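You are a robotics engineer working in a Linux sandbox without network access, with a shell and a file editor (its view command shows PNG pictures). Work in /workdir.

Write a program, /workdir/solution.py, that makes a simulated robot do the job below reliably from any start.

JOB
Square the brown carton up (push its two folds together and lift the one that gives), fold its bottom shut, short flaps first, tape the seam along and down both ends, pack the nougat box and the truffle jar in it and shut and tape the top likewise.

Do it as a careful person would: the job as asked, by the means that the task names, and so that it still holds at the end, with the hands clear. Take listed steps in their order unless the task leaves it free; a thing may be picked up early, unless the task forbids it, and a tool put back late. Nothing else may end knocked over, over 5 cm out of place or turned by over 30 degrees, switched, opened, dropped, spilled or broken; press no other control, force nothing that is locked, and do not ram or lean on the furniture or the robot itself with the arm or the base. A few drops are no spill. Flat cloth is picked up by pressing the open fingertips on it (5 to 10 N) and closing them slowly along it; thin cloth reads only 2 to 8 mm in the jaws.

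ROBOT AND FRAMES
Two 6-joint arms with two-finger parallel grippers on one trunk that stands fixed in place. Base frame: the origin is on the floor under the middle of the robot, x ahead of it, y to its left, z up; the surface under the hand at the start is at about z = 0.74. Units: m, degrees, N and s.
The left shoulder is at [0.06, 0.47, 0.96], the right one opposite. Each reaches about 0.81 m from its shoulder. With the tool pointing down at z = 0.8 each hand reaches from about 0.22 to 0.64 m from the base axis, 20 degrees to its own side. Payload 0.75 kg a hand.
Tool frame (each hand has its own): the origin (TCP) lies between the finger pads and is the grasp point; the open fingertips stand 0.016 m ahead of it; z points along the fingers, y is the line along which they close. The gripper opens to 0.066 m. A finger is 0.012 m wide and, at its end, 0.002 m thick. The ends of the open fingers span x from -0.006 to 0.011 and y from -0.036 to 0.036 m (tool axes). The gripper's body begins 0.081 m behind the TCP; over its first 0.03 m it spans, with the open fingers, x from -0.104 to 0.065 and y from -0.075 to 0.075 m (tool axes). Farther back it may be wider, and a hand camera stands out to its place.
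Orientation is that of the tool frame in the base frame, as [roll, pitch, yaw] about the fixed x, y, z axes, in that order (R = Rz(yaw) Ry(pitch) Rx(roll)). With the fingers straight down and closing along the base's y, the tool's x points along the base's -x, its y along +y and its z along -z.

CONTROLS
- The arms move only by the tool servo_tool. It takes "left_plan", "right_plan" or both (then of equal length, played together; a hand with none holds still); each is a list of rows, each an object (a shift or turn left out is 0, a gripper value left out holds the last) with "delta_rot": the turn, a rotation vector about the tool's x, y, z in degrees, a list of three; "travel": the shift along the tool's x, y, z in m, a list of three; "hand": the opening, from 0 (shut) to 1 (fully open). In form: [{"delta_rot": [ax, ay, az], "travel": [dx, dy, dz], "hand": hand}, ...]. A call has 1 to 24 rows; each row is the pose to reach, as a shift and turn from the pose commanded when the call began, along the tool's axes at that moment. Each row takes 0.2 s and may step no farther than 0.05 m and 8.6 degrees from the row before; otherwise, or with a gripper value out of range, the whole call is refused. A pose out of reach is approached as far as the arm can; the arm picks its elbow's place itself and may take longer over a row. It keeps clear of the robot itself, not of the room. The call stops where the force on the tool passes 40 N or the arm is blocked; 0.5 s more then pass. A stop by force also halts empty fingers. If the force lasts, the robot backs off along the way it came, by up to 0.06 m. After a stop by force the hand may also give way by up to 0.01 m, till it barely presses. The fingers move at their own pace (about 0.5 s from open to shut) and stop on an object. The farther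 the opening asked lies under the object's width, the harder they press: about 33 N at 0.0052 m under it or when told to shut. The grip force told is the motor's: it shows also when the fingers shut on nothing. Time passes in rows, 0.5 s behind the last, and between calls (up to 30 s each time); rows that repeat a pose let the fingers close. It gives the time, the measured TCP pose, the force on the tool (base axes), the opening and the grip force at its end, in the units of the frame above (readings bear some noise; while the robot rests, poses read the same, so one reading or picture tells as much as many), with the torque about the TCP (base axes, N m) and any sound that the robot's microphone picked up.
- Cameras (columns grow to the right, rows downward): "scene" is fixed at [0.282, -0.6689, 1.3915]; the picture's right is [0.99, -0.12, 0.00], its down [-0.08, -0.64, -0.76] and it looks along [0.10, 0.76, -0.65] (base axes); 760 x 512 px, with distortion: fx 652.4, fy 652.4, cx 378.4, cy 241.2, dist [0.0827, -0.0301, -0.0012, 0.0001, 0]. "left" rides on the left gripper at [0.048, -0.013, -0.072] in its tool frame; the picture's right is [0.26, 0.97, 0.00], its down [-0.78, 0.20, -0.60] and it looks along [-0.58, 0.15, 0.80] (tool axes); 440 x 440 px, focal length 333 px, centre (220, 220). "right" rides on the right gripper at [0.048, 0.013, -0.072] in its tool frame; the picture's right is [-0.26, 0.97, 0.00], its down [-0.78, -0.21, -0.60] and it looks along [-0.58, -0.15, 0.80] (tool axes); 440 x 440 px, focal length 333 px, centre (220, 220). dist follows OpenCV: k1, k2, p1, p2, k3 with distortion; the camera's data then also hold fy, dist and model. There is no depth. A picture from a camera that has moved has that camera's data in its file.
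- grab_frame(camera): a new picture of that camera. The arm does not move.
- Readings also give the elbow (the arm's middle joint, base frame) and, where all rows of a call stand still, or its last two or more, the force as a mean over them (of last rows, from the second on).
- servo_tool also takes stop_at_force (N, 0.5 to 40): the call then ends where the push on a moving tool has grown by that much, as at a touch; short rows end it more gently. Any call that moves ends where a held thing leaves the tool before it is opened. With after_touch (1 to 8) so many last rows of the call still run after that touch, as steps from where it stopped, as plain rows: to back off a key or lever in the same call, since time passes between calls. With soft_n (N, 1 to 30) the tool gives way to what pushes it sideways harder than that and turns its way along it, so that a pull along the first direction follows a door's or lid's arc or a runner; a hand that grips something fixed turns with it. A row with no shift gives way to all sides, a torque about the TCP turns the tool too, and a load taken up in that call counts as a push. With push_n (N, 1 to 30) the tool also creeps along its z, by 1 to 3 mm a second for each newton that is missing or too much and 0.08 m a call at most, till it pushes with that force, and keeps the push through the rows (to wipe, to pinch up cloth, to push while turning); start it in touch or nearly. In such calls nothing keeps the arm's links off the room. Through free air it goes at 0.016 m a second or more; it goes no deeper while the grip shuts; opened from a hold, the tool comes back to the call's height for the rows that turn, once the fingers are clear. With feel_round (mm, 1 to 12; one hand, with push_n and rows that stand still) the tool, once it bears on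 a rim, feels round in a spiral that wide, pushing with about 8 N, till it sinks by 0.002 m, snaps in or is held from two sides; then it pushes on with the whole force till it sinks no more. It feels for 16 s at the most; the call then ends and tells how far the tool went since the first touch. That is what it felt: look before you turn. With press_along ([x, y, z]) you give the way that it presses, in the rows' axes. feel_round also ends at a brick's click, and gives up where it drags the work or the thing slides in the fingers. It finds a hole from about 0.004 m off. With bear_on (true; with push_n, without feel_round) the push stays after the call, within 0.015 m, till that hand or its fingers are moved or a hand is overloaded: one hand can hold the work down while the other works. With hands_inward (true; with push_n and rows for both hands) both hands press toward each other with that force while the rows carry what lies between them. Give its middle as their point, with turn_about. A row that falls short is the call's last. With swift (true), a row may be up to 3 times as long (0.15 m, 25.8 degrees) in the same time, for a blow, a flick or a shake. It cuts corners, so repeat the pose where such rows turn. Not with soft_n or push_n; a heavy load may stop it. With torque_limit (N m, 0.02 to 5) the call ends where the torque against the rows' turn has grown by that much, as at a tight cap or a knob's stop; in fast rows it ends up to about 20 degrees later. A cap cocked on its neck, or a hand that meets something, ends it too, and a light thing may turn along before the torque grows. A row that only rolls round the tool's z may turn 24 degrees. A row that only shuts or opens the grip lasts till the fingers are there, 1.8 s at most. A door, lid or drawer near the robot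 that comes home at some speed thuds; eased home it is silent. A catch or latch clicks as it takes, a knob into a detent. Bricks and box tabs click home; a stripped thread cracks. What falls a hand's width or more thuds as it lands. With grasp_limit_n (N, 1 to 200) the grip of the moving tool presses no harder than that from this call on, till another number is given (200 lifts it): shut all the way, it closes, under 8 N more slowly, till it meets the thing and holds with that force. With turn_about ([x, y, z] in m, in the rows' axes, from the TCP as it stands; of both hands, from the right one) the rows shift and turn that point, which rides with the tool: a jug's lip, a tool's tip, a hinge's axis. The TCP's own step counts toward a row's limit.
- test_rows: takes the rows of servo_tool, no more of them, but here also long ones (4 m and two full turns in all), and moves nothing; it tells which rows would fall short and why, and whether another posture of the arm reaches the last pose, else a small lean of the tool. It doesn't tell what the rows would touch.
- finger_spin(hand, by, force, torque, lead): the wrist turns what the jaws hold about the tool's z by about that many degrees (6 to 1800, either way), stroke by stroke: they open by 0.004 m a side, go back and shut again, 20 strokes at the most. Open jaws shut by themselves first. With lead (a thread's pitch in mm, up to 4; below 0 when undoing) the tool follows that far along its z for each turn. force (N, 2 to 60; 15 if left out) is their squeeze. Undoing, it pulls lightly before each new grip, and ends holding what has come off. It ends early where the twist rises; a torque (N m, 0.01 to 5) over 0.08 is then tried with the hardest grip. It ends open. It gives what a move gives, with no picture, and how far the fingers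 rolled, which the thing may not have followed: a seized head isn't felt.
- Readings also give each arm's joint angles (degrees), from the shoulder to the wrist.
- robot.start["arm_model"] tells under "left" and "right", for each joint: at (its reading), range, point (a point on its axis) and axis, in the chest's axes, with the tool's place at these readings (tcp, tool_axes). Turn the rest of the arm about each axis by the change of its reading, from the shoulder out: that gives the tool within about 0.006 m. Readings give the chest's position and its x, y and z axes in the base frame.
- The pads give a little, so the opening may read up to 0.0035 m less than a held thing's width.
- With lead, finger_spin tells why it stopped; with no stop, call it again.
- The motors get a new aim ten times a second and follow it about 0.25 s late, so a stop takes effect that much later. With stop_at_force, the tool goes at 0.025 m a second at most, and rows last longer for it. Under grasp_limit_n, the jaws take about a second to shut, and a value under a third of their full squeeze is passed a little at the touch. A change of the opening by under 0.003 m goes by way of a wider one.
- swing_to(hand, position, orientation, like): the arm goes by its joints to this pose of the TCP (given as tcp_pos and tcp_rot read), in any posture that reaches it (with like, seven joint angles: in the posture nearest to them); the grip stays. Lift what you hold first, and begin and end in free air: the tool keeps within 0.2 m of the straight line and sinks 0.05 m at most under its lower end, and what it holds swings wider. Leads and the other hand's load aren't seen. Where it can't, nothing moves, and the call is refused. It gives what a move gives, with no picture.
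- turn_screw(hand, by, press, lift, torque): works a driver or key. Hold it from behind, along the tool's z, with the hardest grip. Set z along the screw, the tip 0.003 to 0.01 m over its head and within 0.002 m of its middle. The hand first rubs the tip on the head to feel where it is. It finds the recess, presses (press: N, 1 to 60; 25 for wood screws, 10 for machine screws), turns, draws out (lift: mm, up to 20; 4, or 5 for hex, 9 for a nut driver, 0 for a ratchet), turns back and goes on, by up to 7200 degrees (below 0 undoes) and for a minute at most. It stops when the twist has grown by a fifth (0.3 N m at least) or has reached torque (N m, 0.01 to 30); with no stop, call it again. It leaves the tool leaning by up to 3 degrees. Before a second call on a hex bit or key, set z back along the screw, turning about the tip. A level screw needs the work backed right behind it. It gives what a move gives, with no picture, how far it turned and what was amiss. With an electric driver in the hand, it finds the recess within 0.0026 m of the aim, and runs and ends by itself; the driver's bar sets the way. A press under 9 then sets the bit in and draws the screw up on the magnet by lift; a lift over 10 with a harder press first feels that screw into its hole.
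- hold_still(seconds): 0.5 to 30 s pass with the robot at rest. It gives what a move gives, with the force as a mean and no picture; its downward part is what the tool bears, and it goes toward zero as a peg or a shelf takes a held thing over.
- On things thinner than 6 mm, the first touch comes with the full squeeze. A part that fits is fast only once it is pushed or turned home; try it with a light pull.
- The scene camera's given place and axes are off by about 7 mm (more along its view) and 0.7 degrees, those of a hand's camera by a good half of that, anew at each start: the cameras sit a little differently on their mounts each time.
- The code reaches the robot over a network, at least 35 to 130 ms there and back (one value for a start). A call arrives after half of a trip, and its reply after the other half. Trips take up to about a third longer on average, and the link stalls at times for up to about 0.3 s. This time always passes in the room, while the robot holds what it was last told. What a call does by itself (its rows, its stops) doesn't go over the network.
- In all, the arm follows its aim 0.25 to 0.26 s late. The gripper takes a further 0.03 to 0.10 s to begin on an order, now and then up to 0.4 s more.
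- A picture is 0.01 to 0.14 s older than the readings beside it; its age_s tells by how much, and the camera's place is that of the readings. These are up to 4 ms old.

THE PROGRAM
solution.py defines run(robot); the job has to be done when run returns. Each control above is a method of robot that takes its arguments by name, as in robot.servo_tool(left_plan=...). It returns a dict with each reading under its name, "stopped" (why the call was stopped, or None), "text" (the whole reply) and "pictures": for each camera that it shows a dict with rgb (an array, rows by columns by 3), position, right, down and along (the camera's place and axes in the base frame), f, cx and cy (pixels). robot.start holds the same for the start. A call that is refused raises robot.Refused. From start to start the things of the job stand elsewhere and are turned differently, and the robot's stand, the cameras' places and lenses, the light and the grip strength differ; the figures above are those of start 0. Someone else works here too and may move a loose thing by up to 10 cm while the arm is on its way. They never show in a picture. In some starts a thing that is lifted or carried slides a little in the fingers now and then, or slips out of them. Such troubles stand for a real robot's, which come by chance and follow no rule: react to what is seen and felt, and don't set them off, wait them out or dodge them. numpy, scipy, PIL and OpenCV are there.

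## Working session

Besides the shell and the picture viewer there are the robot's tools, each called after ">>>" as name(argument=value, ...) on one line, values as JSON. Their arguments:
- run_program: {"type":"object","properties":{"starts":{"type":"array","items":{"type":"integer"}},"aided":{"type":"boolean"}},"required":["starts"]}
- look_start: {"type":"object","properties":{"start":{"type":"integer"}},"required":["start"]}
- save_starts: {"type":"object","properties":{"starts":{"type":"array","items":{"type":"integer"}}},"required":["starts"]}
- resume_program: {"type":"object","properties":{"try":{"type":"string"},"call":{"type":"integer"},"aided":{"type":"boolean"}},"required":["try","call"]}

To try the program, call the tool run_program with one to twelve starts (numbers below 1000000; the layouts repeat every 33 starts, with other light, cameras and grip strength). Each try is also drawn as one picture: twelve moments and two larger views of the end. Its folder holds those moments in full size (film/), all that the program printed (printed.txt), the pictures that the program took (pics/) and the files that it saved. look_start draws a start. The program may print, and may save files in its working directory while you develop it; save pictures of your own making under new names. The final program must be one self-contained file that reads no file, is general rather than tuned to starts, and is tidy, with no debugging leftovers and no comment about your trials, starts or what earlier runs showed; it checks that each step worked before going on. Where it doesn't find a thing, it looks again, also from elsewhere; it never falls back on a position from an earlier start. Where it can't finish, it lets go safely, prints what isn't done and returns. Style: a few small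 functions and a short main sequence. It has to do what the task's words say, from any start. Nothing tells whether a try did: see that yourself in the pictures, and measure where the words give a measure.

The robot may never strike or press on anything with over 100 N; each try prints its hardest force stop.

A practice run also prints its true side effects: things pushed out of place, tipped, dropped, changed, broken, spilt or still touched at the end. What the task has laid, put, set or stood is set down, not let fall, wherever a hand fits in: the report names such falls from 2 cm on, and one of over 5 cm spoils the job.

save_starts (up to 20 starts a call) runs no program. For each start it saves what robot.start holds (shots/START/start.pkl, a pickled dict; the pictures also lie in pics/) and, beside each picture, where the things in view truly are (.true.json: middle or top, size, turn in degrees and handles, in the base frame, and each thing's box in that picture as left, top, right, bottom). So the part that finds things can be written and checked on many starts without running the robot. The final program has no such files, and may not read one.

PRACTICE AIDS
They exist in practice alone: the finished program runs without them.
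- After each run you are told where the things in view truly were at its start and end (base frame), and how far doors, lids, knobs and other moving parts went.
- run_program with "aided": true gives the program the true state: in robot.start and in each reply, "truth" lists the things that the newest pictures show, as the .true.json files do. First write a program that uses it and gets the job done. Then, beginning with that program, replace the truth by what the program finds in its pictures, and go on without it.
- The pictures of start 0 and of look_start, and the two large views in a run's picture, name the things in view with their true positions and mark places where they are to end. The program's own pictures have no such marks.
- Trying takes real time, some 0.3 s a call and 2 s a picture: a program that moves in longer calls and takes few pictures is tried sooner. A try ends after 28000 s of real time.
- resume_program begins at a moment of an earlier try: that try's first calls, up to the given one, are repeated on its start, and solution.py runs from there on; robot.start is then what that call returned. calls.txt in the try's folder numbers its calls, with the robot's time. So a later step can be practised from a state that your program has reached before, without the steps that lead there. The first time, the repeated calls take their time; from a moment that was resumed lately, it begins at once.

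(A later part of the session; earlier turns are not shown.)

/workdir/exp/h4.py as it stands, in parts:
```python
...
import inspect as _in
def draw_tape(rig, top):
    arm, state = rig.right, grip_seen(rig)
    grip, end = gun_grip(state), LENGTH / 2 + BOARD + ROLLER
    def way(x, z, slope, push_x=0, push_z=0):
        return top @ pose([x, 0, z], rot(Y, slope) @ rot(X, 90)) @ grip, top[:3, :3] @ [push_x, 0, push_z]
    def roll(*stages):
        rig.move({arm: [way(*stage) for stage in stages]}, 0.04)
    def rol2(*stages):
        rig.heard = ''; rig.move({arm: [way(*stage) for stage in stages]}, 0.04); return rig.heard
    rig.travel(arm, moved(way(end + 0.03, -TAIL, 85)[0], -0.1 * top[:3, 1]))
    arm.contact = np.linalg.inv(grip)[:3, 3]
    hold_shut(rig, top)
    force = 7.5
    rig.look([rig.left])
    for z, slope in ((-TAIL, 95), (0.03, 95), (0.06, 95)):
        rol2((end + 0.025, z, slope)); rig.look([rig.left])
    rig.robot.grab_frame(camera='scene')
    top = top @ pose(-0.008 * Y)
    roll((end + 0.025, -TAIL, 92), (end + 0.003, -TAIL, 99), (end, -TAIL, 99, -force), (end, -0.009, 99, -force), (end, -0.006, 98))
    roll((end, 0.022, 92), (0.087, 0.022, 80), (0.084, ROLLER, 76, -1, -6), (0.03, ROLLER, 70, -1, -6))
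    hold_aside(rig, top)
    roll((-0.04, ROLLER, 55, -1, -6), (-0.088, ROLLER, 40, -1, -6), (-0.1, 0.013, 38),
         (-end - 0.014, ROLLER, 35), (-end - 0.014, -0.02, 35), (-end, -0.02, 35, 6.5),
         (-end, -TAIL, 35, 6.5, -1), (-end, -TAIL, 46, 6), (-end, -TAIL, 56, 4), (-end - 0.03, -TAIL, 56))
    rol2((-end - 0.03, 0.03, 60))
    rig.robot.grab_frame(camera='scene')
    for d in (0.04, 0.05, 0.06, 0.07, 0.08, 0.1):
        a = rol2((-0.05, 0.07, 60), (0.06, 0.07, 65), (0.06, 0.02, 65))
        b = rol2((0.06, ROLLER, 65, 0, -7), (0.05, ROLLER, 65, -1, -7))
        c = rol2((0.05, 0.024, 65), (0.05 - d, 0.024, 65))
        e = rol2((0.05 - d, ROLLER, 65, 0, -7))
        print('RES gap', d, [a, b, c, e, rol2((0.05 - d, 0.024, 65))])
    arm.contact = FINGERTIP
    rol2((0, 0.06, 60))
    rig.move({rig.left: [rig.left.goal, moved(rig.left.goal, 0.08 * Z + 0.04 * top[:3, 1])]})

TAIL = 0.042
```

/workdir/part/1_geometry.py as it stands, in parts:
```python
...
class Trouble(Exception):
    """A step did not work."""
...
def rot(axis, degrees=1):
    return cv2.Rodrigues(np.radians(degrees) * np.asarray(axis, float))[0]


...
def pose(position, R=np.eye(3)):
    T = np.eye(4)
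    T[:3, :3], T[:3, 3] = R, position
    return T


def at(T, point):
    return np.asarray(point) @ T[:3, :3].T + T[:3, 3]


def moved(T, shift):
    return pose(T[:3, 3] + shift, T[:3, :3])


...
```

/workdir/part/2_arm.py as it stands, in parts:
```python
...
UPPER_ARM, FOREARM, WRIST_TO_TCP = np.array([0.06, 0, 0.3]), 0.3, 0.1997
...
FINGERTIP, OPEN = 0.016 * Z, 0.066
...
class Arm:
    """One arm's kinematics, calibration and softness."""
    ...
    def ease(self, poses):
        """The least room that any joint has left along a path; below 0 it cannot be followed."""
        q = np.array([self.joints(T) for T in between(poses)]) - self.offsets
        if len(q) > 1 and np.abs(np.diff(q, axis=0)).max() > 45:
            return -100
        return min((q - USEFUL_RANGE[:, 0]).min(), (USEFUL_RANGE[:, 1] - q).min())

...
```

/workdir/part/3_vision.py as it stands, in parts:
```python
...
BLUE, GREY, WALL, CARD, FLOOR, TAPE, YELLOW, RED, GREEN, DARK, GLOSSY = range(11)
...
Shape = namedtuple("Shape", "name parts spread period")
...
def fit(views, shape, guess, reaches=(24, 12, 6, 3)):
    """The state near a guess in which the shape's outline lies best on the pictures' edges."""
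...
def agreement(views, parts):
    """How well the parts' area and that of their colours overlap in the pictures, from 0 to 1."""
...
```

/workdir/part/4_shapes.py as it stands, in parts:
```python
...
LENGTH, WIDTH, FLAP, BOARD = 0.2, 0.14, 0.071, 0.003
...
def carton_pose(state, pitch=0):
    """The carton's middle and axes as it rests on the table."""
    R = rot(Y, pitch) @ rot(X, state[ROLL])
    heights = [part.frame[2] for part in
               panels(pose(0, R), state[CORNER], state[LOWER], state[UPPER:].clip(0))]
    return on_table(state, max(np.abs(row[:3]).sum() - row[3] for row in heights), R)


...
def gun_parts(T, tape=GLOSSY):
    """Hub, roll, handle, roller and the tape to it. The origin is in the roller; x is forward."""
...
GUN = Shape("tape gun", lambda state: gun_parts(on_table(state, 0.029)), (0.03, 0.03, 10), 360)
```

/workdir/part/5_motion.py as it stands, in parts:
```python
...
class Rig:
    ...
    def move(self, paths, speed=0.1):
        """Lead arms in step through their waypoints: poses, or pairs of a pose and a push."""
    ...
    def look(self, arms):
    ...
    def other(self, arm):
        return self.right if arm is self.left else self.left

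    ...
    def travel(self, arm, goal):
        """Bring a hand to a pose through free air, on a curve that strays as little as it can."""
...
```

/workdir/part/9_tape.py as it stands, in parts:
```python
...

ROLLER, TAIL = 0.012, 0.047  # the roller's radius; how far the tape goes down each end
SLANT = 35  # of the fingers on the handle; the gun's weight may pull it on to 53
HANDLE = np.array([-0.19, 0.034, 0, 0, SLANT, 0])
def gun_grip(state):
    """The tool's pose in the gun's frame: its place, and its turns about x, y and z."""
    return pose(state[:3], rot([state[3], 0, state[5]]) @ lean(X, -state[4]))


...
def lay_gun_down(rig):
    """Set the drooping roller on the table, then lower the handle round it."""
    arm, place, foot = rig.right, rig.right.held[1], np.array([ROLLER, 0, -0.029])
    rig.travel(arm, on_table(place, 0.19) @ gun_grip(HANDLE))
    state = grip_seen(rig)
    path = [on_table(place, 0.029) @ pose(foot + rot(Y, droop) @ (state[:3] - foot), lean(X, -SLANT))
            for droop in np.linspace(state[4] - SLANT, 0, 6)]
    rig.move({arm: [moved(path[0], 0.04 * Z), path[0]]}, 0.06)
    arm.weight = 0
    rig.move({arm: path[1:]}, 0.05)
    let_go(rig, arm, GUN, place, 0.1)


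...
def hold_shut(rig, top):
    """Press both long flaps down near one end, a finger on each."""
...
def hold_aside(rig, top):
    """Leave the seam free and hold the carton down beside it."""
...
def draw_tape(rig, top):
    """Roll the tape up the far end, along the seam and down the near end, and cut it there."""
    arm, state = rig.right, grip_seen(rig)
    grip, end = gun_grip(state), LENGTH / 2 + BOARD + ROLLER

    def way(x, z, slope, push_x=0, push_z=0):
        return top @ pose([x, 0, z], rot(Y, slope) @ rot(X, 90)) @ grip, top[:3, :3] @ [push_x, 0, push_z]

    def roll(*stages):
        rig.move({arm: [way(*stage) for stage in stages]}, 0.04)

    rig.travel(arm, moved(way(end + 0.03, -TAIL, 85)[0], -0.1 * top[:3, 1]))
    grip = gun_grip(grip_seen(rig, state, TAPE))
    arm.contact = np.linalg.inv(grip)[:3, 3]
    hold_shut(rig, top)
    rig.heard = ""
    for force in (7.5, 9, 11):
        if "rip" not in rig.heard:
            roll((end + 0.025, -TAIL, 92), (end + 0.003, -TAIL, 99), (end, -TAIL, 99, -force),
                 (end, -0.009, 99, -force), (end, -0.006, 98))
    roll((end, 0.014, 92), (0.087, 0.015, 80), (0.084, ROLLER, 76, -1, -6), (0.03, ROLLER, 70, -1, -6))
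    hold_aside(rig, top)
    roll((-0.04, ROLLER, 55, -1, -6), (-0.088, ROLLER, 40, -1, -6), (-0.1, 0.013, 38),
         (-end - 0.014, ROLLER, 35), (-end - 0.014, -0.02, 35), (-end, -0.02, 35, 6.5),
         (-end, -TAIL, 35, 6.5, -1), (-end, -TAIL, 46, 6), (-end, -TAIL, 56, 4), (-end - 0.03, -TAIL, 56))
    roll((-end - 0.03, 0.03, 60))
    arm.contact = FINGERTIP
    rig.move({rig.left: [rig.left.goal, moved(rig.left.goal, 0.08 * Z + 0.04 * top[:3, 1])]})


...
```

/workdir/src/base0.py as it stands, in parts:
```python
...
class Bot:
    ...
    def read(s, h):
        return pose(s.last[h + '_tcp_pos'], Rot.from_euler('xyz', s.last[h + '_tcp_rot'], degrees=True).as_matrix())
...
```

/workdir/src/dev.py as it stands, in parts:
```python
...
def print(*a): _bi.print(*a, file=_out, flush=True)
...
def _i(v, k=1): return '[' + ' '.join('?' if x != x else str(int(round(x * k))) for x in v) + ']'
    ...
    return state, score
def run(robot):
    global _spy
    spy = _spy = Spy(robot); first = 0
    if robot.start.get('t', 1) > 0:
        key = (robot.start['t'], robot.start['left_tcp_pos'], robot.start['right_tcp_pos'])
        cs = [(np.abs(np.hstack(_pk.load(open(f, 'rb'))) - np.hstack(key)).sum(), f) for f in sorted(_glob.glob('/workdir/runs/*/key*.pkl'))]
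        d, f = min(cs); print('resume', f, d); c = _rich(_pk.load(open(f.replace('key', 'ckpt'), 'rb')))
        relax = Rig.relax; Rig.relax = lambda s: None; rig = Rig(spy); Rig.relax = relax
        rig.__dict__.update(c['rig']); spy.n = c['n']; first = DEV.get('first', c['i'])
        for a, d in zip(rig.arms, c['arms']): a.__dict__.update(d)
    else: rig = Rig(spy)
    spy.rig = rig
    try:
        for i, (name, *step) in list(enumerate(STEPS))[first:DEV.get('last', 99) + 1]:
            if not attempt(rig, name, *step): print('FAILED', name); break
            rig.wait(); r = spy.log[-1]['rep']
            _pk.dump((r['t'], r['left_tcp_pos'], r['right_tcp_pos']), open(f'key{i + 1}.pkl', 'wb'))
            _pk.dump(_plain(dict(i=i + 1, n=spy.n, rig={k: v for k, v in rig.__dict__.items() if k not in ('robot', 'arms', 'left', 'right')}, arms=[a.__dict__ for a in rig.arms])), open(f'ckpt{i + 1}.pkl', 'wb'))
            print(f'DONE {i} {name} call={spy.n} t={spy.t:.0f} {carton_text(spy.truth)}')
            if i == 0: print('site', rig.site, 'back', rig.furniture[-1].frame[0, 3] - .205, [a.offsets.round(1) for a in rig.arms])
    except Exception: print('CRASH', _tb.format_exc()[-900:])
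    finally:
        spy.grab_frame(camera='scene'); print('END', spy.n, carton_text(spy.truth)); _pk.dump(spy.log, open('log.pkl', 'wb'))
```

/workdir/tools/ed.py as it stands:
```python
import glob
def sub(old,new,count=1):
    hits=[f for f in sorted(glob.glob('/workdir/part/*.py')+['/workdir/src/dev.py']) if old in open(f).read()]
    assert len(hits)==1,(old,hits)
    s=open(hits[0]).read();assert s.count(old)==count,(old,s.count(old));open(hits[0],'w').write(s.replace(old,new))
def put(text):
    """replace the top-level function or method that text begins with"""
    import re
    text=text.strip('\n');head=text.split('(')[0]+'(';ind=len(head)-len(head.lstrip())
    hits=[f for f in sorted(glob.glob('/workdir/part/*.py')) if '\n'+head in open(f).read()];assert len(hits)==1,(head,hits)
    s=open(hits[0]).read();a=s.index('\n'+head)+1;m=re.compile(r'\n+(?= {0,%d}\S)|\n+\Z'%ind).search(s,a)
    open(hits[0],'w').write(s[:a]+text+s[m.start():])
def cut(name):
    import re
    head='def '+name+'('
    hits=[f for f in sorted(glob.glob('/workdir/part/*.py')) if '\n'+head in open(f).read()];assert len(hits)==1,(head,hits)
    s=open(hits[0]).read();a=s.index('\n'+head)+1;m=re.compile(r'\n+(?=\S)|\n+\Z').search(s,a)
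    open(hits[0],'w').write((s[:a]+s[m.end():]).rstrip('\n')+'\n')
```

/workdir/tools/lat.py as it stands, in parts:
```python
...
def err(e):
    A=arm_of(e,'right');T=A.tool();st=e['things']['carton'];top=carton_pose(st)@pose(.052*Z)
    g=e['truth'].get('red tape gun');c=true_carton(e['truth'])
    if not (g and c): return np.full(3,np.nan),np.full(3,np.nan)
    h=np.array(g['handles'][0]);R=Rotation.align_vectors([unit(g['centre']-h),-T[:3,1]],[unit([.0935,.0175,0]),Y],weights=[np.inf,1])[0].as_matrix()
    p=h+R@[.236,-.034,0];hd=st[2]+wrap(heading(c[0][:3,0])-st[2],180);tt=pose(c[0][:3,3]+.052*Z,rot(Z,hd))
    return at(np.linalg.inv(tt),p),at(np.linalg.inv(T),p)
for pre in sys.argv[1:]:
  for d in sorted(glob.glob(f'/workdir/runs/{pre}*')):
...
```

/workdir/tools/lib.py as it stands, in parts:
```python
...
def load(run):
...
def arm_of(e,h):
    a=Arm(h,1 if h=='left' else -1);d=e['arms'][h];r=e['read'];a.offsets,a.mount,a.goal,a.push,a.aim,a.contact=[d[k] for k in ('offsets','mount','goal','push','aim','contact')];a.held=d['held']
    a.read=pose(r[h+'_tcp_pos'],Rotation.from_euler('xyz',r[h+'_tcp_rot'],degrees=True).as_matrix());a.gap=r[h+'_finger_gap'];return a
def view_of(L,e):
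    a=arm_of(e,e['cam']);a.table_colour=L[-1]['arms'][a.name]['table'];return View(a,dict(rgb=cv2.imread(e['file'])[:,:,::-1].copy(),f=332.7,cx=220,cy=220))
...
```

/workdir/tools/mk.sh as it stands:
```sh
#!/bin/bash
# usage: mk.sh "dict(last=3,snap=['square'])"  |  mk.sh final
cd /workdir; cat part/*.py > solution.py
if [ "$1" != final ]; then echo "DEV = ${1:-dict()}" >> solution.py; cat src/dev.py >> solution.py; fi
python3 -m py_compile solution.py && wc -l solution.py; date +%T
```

View /workdir/view/a.jpg

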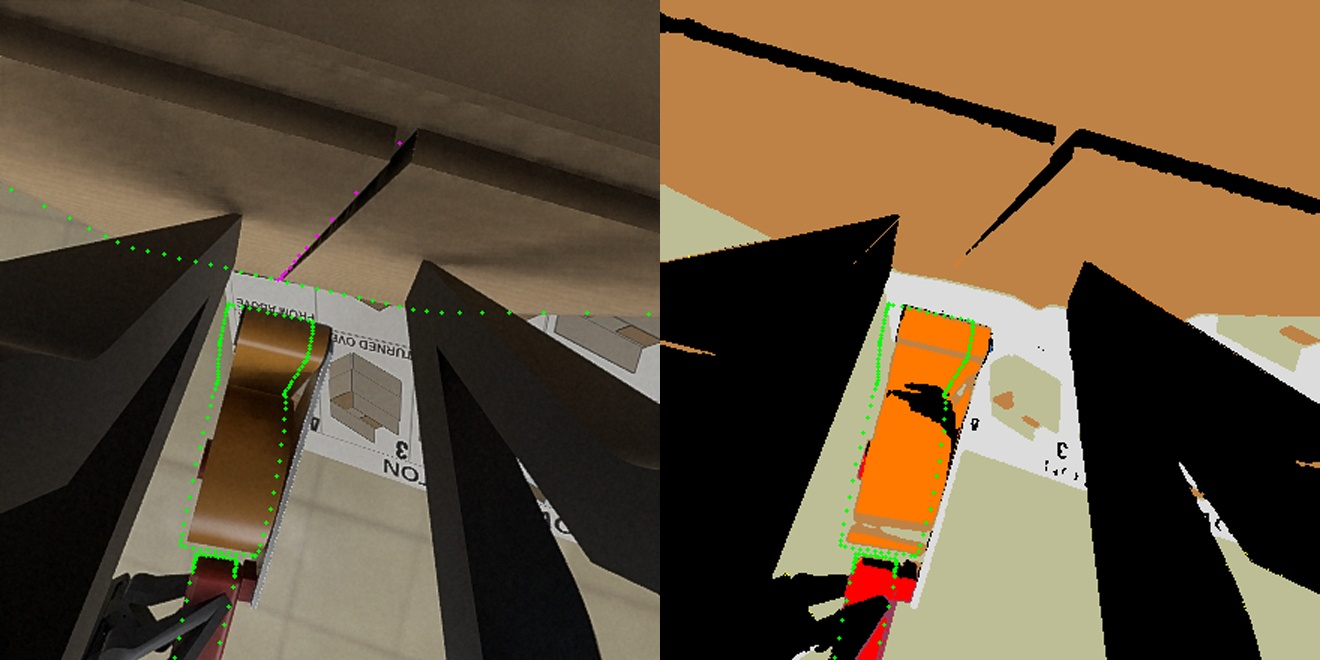

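```bash
cd /workdir && export OMP_NUM_THREADS=1; python3 - <<'E'
exec(open('tools/ed.py').read())
put('''
def grip_seen(rig, eye, expected=HANDLE, tape=GLOSSY):
    """How far the gun has slid and drooped in the right hand, by one hand's camera."""
    view, = rig.look([eye])
    tool, spread = rig.right.tool(), np.array([0.01, 0.001, 0.003, 1, 4, 1])

    def parts(state):
        return gun_parts(tool @ np.linalg.inv(gun_grip(state)), tape)

    def merit(change):
        return agreement([view], parts(expected + change * spread)) - 0.01 * np.linalg.norm(change)

    change = max(product(range(-5, 1), [0], [0], [0], range(-1, 6), [0]), key=merit)
    state = fit([view], Shape("held gun", parts, spread, 0), expected + change * spread)
    if agreement([view], parts(state)) < 0.65:
        raise Trouble("the tape gun does not sit in the hand")
    carry(rig.right, GUN, rig.right.held[1], moved(gun_grip(state), 0.029 * Z))
    return state
''')
sub("    state = grip_seen(rig)\n","    state = grip_seen(rig, arm)\n")
sub("arm, state = rig.right, grip_seen(rig)","arm, state = rig.right, grip_seen(rig, rig.right)")
sub("""    rig.travel(arm, moved(way(end + 0.03, -TAIL, 85)[0], -0.1 * top[:3, 1]))
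    grip = gun_grip(grip_seen(rig, state, TAPE))
    arm.contact = np.linalg.inv(grip)[:3, 3]
    hold_shut(rig, top)
""","""    rig.travel(arm, moved(way(end + 0.03, 0.028, 85)[0], -0.1 * top[:3, 1]))
    hold_shut(rig, top)
    roll((end + 0.02, 0.028, 88))
    grip = gun_grip(grip_seen(rig, rig.left, state, TAPE))
    arm.contact = np.linalg.inv(grip)[:3, 3]
""")
sub("ROLLER, TAIL = 0.012, 0.047","ROLLER, TAIL = 0.012, 0.042")
sub("roll((end, 0.014, 92), (0.087, 0.015, 80),","roll((end + 0.003, 0.022, 90), (0.087, 0.022, 80),")
sub("(-0.088, ROLLER, 40, -1, -6), (-0.1, 0.013, 38)","(-0.092, ROLLER, 40, -1, -6), (-0.102, 0.013, 38)")
sub("(-end - 0.014, -0.02, 35), (-end, -0.02, 35, 6.5)","(-end - 0.014, -0.017, 35), (-end, -0.017, 35, 6.5)")
E
cat > /tmp/a.py <<'E'
s=open('/workdir/tools/lat.py').read();exec(s[:s.index('for pre in')])
class R: pass
carry=lambda *a:None
L=load('066_start3')
for n in (645,648,651):
  for dd in (0,-10,-18):
    e=next(e for e in L if e['n']==n);v=view_of(L,e);A=arm_of(e,'right');R.look=lambda x:[v];R.right=A
    s=grip_seen(R,None,np.array([-0.189,0.034,-0.001,-0.136,34.281+dd,0.432]),TAPE);G=A.tool()@np.linalg.inv(gun_grip(s))
    print(n,dd,s,_i(err(e)[0],1000),_i(at(np.linalg.inv(carton_pose(e['things']['carton'])@pose(.052*Z)),G[:3,3]),1000),round(agreement([v],gun_parts(G,TAPE)),2))
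E
python3 /tmp/a.py; cat tools/dry.py
```

```text
645 0 [-0.193  0.034 -0.002 -0.267 42.433  2.904] [142 11 -42] [133 12 -41] 0.69
645 -10 [-0.193  0.034 -0.002 -0.195 42.367  2.839] [142 11 -42] [133 12 -41] 0.69
645 -18 [-0.194  0.034 -0.001 -0.191 42.239  2.22 ] [142 11 -42] [135 11 -43] 0.7
648 0 [-0.193  0.033 -0.001  0.492 41.792  2.387] [143 11 27] [136 10 27] 0.86
648 -10 [-0.193  0.033 -0.001  0.469 41.781  2.619] [143 11 27] [135 10 27] 0.86
648 -18 [-0.193  0.033 -0.     0.885 41.689  2.574] [143 11 27] [136 10 27] 0.86
651 0 [-0.195  0.033 -0.     1.305 41.577  2.922] [139 13 57] [132 9 56] 0.85
651 -10 [-0.194  0.033 -0.     1.32  41.56   2.76 ] [139 13 57] [133 9 56] 0.85
651 -18 [-0.194  0.033 -0.     1.218 41.548  2.415] [139 13 57] [134 9 56] 0.84
# kinematic dry run: dry.py start...
exec(open('/workdir/tools/lib.py').read())
import json,traceback
class Fake:
    class Refused(Exception): pass
    def __init__(s,st): s.start=st;s.rig=None;s.worst={};s.t=0
    def rep(s):
        if not s.rig: return s.start
        d={'stopped':None,'text':'','heard':'rip, rip, rip, snap'}
        for a in s.rig.arms:
            f=sys._getframe();g=a.opening
            while f:
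                if f.f_code.co_name=='close_on' and g==0 and f.f_locals['arm'] is a: g=GRIPS[f.f_locals['shape']].width
                if f.f_code.co_name=='lead' and g==0: g=.002
                f=f.f_back
            if a.held and g==0: g=GRIPS[a.held[0]].width
            d.update({a.name+'_tcp_pos':a.goal[:3,3],a.name+'_tcp_rot':Rotation.from_matrix(a.goal[:3,:3]).as_euler('xyz',degrees=True),a.name+'_finger_gap':g,a.name+'_joint angles':0})
        return d
    def swing_to(s,**k): return s.rep()
    def hold_still(s,seconds): s.t+=seconds;return s.rep()
    def servo_tool(s,**k):
        for n,rows in k.items():
            P=[np.eye(4)]+[pose(r['travel'],rot(r['delta_rot'])) for r in rows];m=np.max([apart(a,b)/[.05,8.6] for a,b in zip(P,P[1:])])
            if m>.97: print('  ROW',where(),n,round(m,2))
        s.t+=len(rows)*.2+.6;return s.rep()
def where():
    f=sys._getframe(2);st=[]
    while f and f.f_code.co_name not in('attempt','<module>'): st.append(f.f_code.co_name);f=f.f_back
    return '>'.join(x for x in st[::-1] if x not in('move','mv','sweep','send','tv'))
_mv=Rig.move;_tv=Rig.travel
def mv(s,paths,*a,**k):
    for arm,p in paths.items():
        P=[arm.goal]+[w[0] if isinstance(w,tuple) else w for w in p];e=arm.ease(P);key=(where(),arm.name[0])
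        if e<LIM and 'travel' not in key[0]:
            q=np.array([arm.joints(T) for T in P]);j=np.minimum(q-USEFUL_RANGE[:,0],USEFUL_RANGE[:,1]-q).min(0).argmin()
            s.robot.worst[key]=min(s.robot.worst.get(key,(99,)),(round(e),f'q{j}'))
        B=np.vstack([arm.balls(T) for T in P]);d=(distances(B[:,:3],s.furniture[1:2])-B[:,3]).min()
        if d<.005: k2=(where(),arm.name[0]+' PLATE');s.robot.worst[k2]=min(s.robot.worst.get(k2,(99,)),(round(d*1000),'mm'))
    return _mv(s,paths,*a,**k)
Rig.move=mv;Rig.look=lambda s,arms:[None]*len(arms);LIM=float(os.environ.get('LIM',5))
def find(rig,shape,arms,*a,**k): return rig.things[shape]
def glance(*a): pass
def shows_tape(v,p,a): return np.ones(len(p),bool)
def grip_seen(rig,*a): return np.array([-.193,.034,0,0,float(os.environ.get("DROOP",50)),0])
def locate(v,shape,g,*a): return g,1
if os.path.exists('/workdir/tools/dry_extra.py'): exec(open('/workdir/tools/dry_extra.py').read())
EDGE=dict(enumerate([.18,.21,.24,.1,.17,.22,.27,.28,.26,.27,.32,.21,.27,.23,.26,.27,.27,.21,.22,.33,.22,.21,.23,.31,.23,.25,.26,.27,.22,.18,.25,.18,.21]))
for i in map(int,sys.argv[1:]):
    st=pickle.load(open(f'/workdir/shots/{i}/start.pkl','rb'));T={}
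    for f in glob.glob(f'/workdir/shots/{i}/pics/*.true.json'): T.update(_things({'truth':json.load(open(f))}))
    r=Fake(st);rig=Rig(r);r.rig=rig;C=true_carton(T)[0];j=T['truffle jar'];n=T['nougat box'];g=T.get('red tape gun',dict(centre=[.5,j['centre'][1]-.17,0],yaw=5))
    rig.things={FLAT:np.r_[C[:2,3],heading(C[:3,0]),0,0,0],JAR:np.r_[j['centre'][:2],np.zeros(len(JAR.spread)-2)],NOUGAT:np.r_[n['centre'][:2],n['yaw'],np.zeros(len(NOUGAT.spread)-3)],GUN:np.r_[(g['centre']+rot(Z,g['yaw'])@[.1425,-.0515,0])[:2],g['yaw']]}
    is_table=lambda rig,p:(p[:,0]>EDGE[i])&((p[:,0]<max(EDGE[i]+.34,C[0,3]+.14))|(np.abs(p[:,1])>.25))&(np.abs(p[:,1])<.62)
    rig.gun_home=rig.things[GUN];choose_site(rig)
    if 'SITE' in os.environ: rig.site=np.array(eval(os.environ['SITE']))
    for a in rig.arms: rig.travel(a,a.home)
    for name,step,*args in STEPS[1:]:
        try: step(rig,*args)
        except Trouble as e: print('  TROUBLE',name,e,[f'{f.name}:{f.lineno}' for f in traceback.extract_tb(e.__traceback__)][1:]);break
    print(i,rig.site,'t=%d'%r.t,'; '.join(f'{k[0]} {k[1]} {v[0]} {v[1]}' for k,v in r.worst.items()))
```

```bash
cd /workdir && export OMP_NUM_THREADS=1; python3 - <<'E'
exec(open('tools/ed.py').read())
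put('''
def grip_seen(rig, eye, expected=HANDLE):
    """How far the gun has slid and drooped in the right hand, by that hand's camera or the other."""
    view, = rig.look([eye])
    tool, near = rig.right.tool(), eye is rig.right
    spread = np.array([0.01, 0.001 * near, 0.003, near, 4, near])

    def parts(state):
        return gun_parts(tool @ np.linalg.inv(gun_grip(state)), GLOSSY if near else TAPE)

    def merit(change):
        return agreement([view], parts(expected + change * spread)) - 0.01 * np.linalg.norm(change)

    change = max(product(range(-5, 1), [0], [0], [0], range(-1, 6), [0]), key=merit)
    state = fit([view], Shape("held gun", parts, spread, 0), expected + change * spread)
    if agreement([view], parts(state)) < 0.65:
        raise Trouble("the tape gun does not sit in the hand")
    carry(rig.right, GUN, rig.right.held[1], moved(gun_grip(state), 0.029 * Z))
    return state
''')
sub("grip_seen(rig, rig.left, state, TAPE)","grip_seen(rig, rig.left, state)")
s=open('src/dev.py').read()
s=s.replace("def run(robot):\n    global _spy","""_grip_seen = grip_seen; _agreement = agreement
def agreement(*a):
    global _last
    _last = _agreement(*a); return _last
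def grip_seen(rig, eye, *a):
    try: s = _grip_seen(rig, eye, *a)
    except Trouble: print(f'#{_spy.n} GRIP {eye.name} failed {_last:.2f}'); raise
    print(f'#{_spy.n} GRIP {eye.name} {_i(s[:3], 1000)} {_i(s[3:])} {_last:.2f}'); return s
def run(robot):
    global _spy""")
open('src/dev.py','w').write(s)
E
(DROOP=35 LIM=3 python3 tools/dry.py 19 0; DROOP=56 LIM=3 python3 tools/dry.py 19 0 ) 2>&1 | tr ';' '\n' | grep -E "^[0-9]|tape|TROUBLE" | cut -c1-150
```

```text
19 [ 0.415 -0.02 ] t=1010 stand_up>lead>travel l PLATE 3 mm
0 [ 0.36 -0.02] t=998 stand_up>lead>travel r PLATE 2 mm
 tape>draw_tape>roll r PLATE 5 mm
19 [ 0.415 -0.02 ] t=995 stand_up>lead>travel l PLATE 3 mm
 tape>draw_tape>roll r -7 q2
0 [ 0.36 -0.02] t=991 stand_up>lead>travel r PLATE 2 mm
 tape>draw_tape>roll r PLATE -29 mm
```

```bash
cd /workdir && export OMP_NUM_THREADS=1; cat > /tmp/a.py <<'E'
exec(open('/workdir/tools/lib.py').read())
A=Arm('right',-1);end=.115
W=dict(park=(end+.03,.028,85,-.1),park0=(end+.03,-.047,85,-.1),hover=(end+.02,.028,88,0),h2=(end+.015,.028,82,0),appr=(end+.025,-.042,92,0),wall=(end,-.009,99,0),old=(end,.014,92,0),new=(end+.003,.022,90,0),n2=(end+.003,.022,87,0))
for site,hd in ((.42,-32),(.415,-31.5),(.4,-30),(.36,-26)):
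  for dr,sl in ((35,-.19),(50,-.193),(58,-.196)):
    top=carton_pose(np.r_[site,-.02,hd,0,90,0,90,90,90,90])@pose(.052*Z);g=gun_grip(np.array([sl,.034,0,0,dr,0]))
    def reach(T): return 1000*(np.linalg.norm(UPPER_ARM)+FOREARM-np.linalg.norm(at(T,-WRIST_TO_TCP*Z)-A.shoulder))
    print(site,dr,' '.join(f"{k}:{reach(top@pose([x,y,z],rot(Y,s)@rot(X,90))@g):.0f}/{A.ease([top@pose([x,y,z],rot(Y,s)@rot(X,90))@g]):.0f}" for k,(x,z,s,y) in W.items()))
E
python3 /tmp/a.py; grep -h "^site" runs/05[89]*/out.txt runs/06[24]*/out.txt | cut -c1-40 | sort | uniq -c
```

```text
0.42 35 park:130/39 park0:172/29 hover:58/42 h2:72/37 appr:80/36 wall:64/44 old:66/41 new:64/41 n2:70/39
0.42 50 park:83/54 park0:127/43 hover:10/14 h2:24/26 appr:34/32 wall:15/19 old:17/21 new:16/19 n2:21/24
0.42 58 park:57/43 park0:101/53 hover:-17/-7 h2:-3/-7 appr:8/12 wall:-12/-7 old:-10/-7 new:-12/-7 n2:-6/-7
0.415 35 park:132/39 park0:173/29 hover:60/42 h2:74/37 appr:82/36 wall:66/44 old:68/41 new:66/41 n2:72/39
0.415 50 park:85/55 park0:129/43 hover:12/16 h2:26/27 appr:37/33 wall:17/21 old:19/22 new:18/21 n2:24/25
0.415 58 park:59/44 park0:103/53 hover:-15/-7 h2:-1/-7 appr:10/14 wall:-10/-7 old:-8/-7 new:-10/-7 n2:-4/-7
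0.4 35 park:137/39 park0:179/29 hover:66/42 h2:80/36 appr:89/36 wall:72/44 old:74/41 new:73/41 n2:78/38
0.4 50 park:90/56 park0:135/43 hover:18/22 h2:33/31 appr:43/37 wall:24/25 old:26/27 new:24/26 n2:30/30
0.4 58 park:64/47 park0:109/53 hover:-9/-7 h2:6/9 appr:16/20 wall:-4/-7 old:-2/-7 new:-3/-7 n2:3/4
0.36 35 park:150/40 park0:194/31 hover:82/41 h2:97/35 appr:105/36 wall:88/43 old:90/40 new:89/40 n2:95/38
0.36 50 park:104/56 park0:150/43 hover:34/32 h2:50/40 appr:60/45 wall:40/35 old:42/36 new:40/35 n2:47/39
0.36 58 park:78/52 park0:124/52 hover:7/11 h2:22/25 appr:33/31 wall:12/16 old:15/19 new:13/17 n2:19/22
      3 site [ 0.36 -0.02] back 0.54490381056766
      1 site [ 0.36 -0.02] back 0.54990381056766
      1 site [ 0.36 -0.02] back 0.56490381056766
      2 site [ 0.36 -0.02] back 0.56990381056766
      1 site [ 0.36 -0.02] back 0.57490381056766
      1 site [ 0.36 -0.02] back 0.57990381056766
      1 site [ 0.36 -0.02] back 0.61490381056766
      1 site [ 0.36 -0.02] back 0.63490381056766
      2 site [ 0.36 -0.02] back 0.64990381056766
      1 site [ 0.36 -0.02] back 0.65490381056766
      3 site [ 0.36 -0.02] back 0.66990381056766
      1 site [ 0.36 -0.02] back 0.67490381056766
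      2 site [ 0.36 -0.02] back 0.69490381056766
      1 site [ 0.36 -0.02] back 0.69990381056766
      3 site [ 0.36 -0.02] back 0.72990381056766
      1 site [ 0.36 -0.02] back 0.73490381056766
      1 site [ 0.395 -0.02 ] back 0.699903810567
      2 site [ 0.4  -0.02] back 0.66990381056766
```

```bash
cd /workdir && export OMP_NUM_THREADS=1; python3 - <<'E'
exec(open('tools/ed.py').read())
put('''
def draw_tape(rig, top):
    """Roll the tape up the far end, along the seam and down the near end, and cut it there."""
    arm, state = rig.right, grip_seen(rig, rig.right)

    def roll(*stages):
        rig.move({arm: [rolling(top, state, *stage) for stage in stages]}, 0.04)

    rig.travel(arm, rolling(top @ pose(-0.1 * Y), state, END + 0.03, 0.028, 85)[0])
    hold_shut(rig, top)
    roll((END + 0.017, 0.028, 84))
    state = grip_seen(rig, rig.left, state)
    arm.contact = np.linalg.inv(gun_grip(state))[:3, 3]
    rig.heard = ""
    for force in (7.5, 9, 11):
        if "rip" not in rig.heard:
            roll((END + 0.025, -TAIL, 92), (END + 0.003, -TAIL, 99), (END, -TAIL, 99, -force),
                 (END, -0.009, 99, -force), (END, -0.006, 98))
    roll((END + 0.003, 0.022, 88), (0.087, 0.022, 78), (0.084, ROLLER, 76, -1, -6),
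         (0.03, ROLLER, 70, -1, -6))
    hold_aside(rig, top)
    roll((-0.04, ROLLER, 55, -1, -6), (-0.092, ROLLER, 40, -1, -6), (-0.102, 0.013, 38),
         (-END - 0.014, ROLLER, 35), (-END - 0.014, -0.017, 35), (-END, -0.017, 35, 6.5),
         (-END, -TAIL, 35, 6.5, -1), (-END, -TAIL, 46, 6), (-END, -TAIL, 56, 4),
         (-END - 0.03, -TAIL, 56))
    roll((-END - 0.03, 0.03, 60))
    arm.contact = FINGERTIP
    rig.move({rig.left: [rig.left.goal, moved(rig.left.goal, 0.08 * Z + 0.04 * top[:3, 1])]})
''')
sub('''def draw_tape(rig, top):''','''def rolling(top, state, x, z, slope, push_x=0, push_z=0):
    """A waypoint with the roller in the plane of the seam; at the far end the gun may lean back."""
    aside = np.interp(x, [0.084, END], [0, max(0, state[4] - 50)])
    gun = top @ pose([x, 0, z], rot(X, aside) @ rot(Y, slope) @ rot(X, 90))
    return gun @ gun_grip(state), top[:3, :3] @ [push_x, 0, push_z]


def draw_tape(rig, top):''')
sub("""SLANT = 35 ""","""END = LENGTH / 2 + BOARD + ROLLER  # from the carton's middle to the roller on an end wall
SLANT = 35 """)
E
cat > /tmp/a.py <<'E'
exec(open('/workdir/tools/lib.py').read())
A=Arm('right',-1);end=.115
W=dict(hover=(end+.017,.028,84),appr=(end+.025,-.042,92),wall=(end,-.009,99),new=(end+.003,.022,88),mid=(.1,.022,83),n2=(.087,.022,78),p=(.084,.012,76),near=(-end-.03,-.042,56),n3=(-end-.014,-.017,35))
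for site,hd in ((.42,-32),(.4,-30),(.36,-26)):
  for dr,sl in ((35,-.19),(50,-.193),(58,-.196),(62,-.205)):
    top=carton_pose(np.r_[site,-.02,hd,0,90,0,90,90,90,90])@pose(.052*Z);s=np.array([sl,.034,0,0,dr,0])
    def reach(T): return 1000*(np.linalg.norm(UPPER_ARM)+FOREARM-np.linalg.norm(at(T,-WRIST_TO_TCP*Z)-A.shoulder))
    print(site,dr,' '.join(f"{k}:{reach(rolling(top,s,*w)[0]):.0f}/{A.ease([rolling(top,s,*w)[0]]):.0f}" for k,w in W.items()))
E
python3 /tmp/a.py; tools/mk.sh "dict(tries=3)"
```

```text
0.42 35 hover:67/39 appr:80/36 wall:64/44 new:68/40 mid:83/34 n2:95/29 p:104/26 near:107/42 n3:85/37
0.42 50 hover:19/22 appr:34/32 wall:15/19 new:20/22 mid:34/32 n2:46/38 p:56/43 near:55/39 n3:31/26
0.42 58 hover:40/35 appr:54/42 wall:33/31 new:40/35 mid:32/31 n2:23/25 p:28/28 near:26/27 n3:2/2
0.42 62 hover:48/39 appr:62/46 wall:39/35 new:47/39 mid:27/28 n2:7/11 p:10/14 near:7/10 n3:-17/-7
0.4 35 hover:76/38 appr:89/36 wall:72/44 new:76/39 mid:92/33 n2:104/29 p:114/25 near:118/42 n3:96/39
0.4 50 hover:28/28 appr:43/37 wall:24/25 new:28/28 mid:43/37 n2:56/43 p:65/47 near:66/42 n3:43/30
0.4 58 hover:48/39 appr:63/46 wall:41/36 new:48/39 mid:41/36 n2:32/31 p:37/34 near:37/33 n3:13/17
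0.4 62 hover:56/43 appr:70/48 wall:47/39 new:55/43 mid:36/33 n2:17/20 p:19/22 near:18/21 n3:-6/-7
0.36 35 hover:92/37 appr:105/36 wall:88/43 new:93/39 mid:109/33 n2:122/28 p:132/24 near:139/42 n3:116/43
0.36 50 hover:44/37 appr:60/45 wall:40/35 new:45/38 mid:61/45 n2:73/50 p:83/48 near:86/47 n3:62/35
0.36 58 hover:64/47 appr:79/50 wall:56/43 new:64/46 mid:58/44 n2:50/40 p:56/43 near:57/41 n3:33/28
0.36 62 hover:72/50 appr:86/52 wall:61/45 new:71/49 mid:53/41 n2:34/32 p:37/34 near:38/34 n3:13/17
1536 solution.py
20:15:33
```

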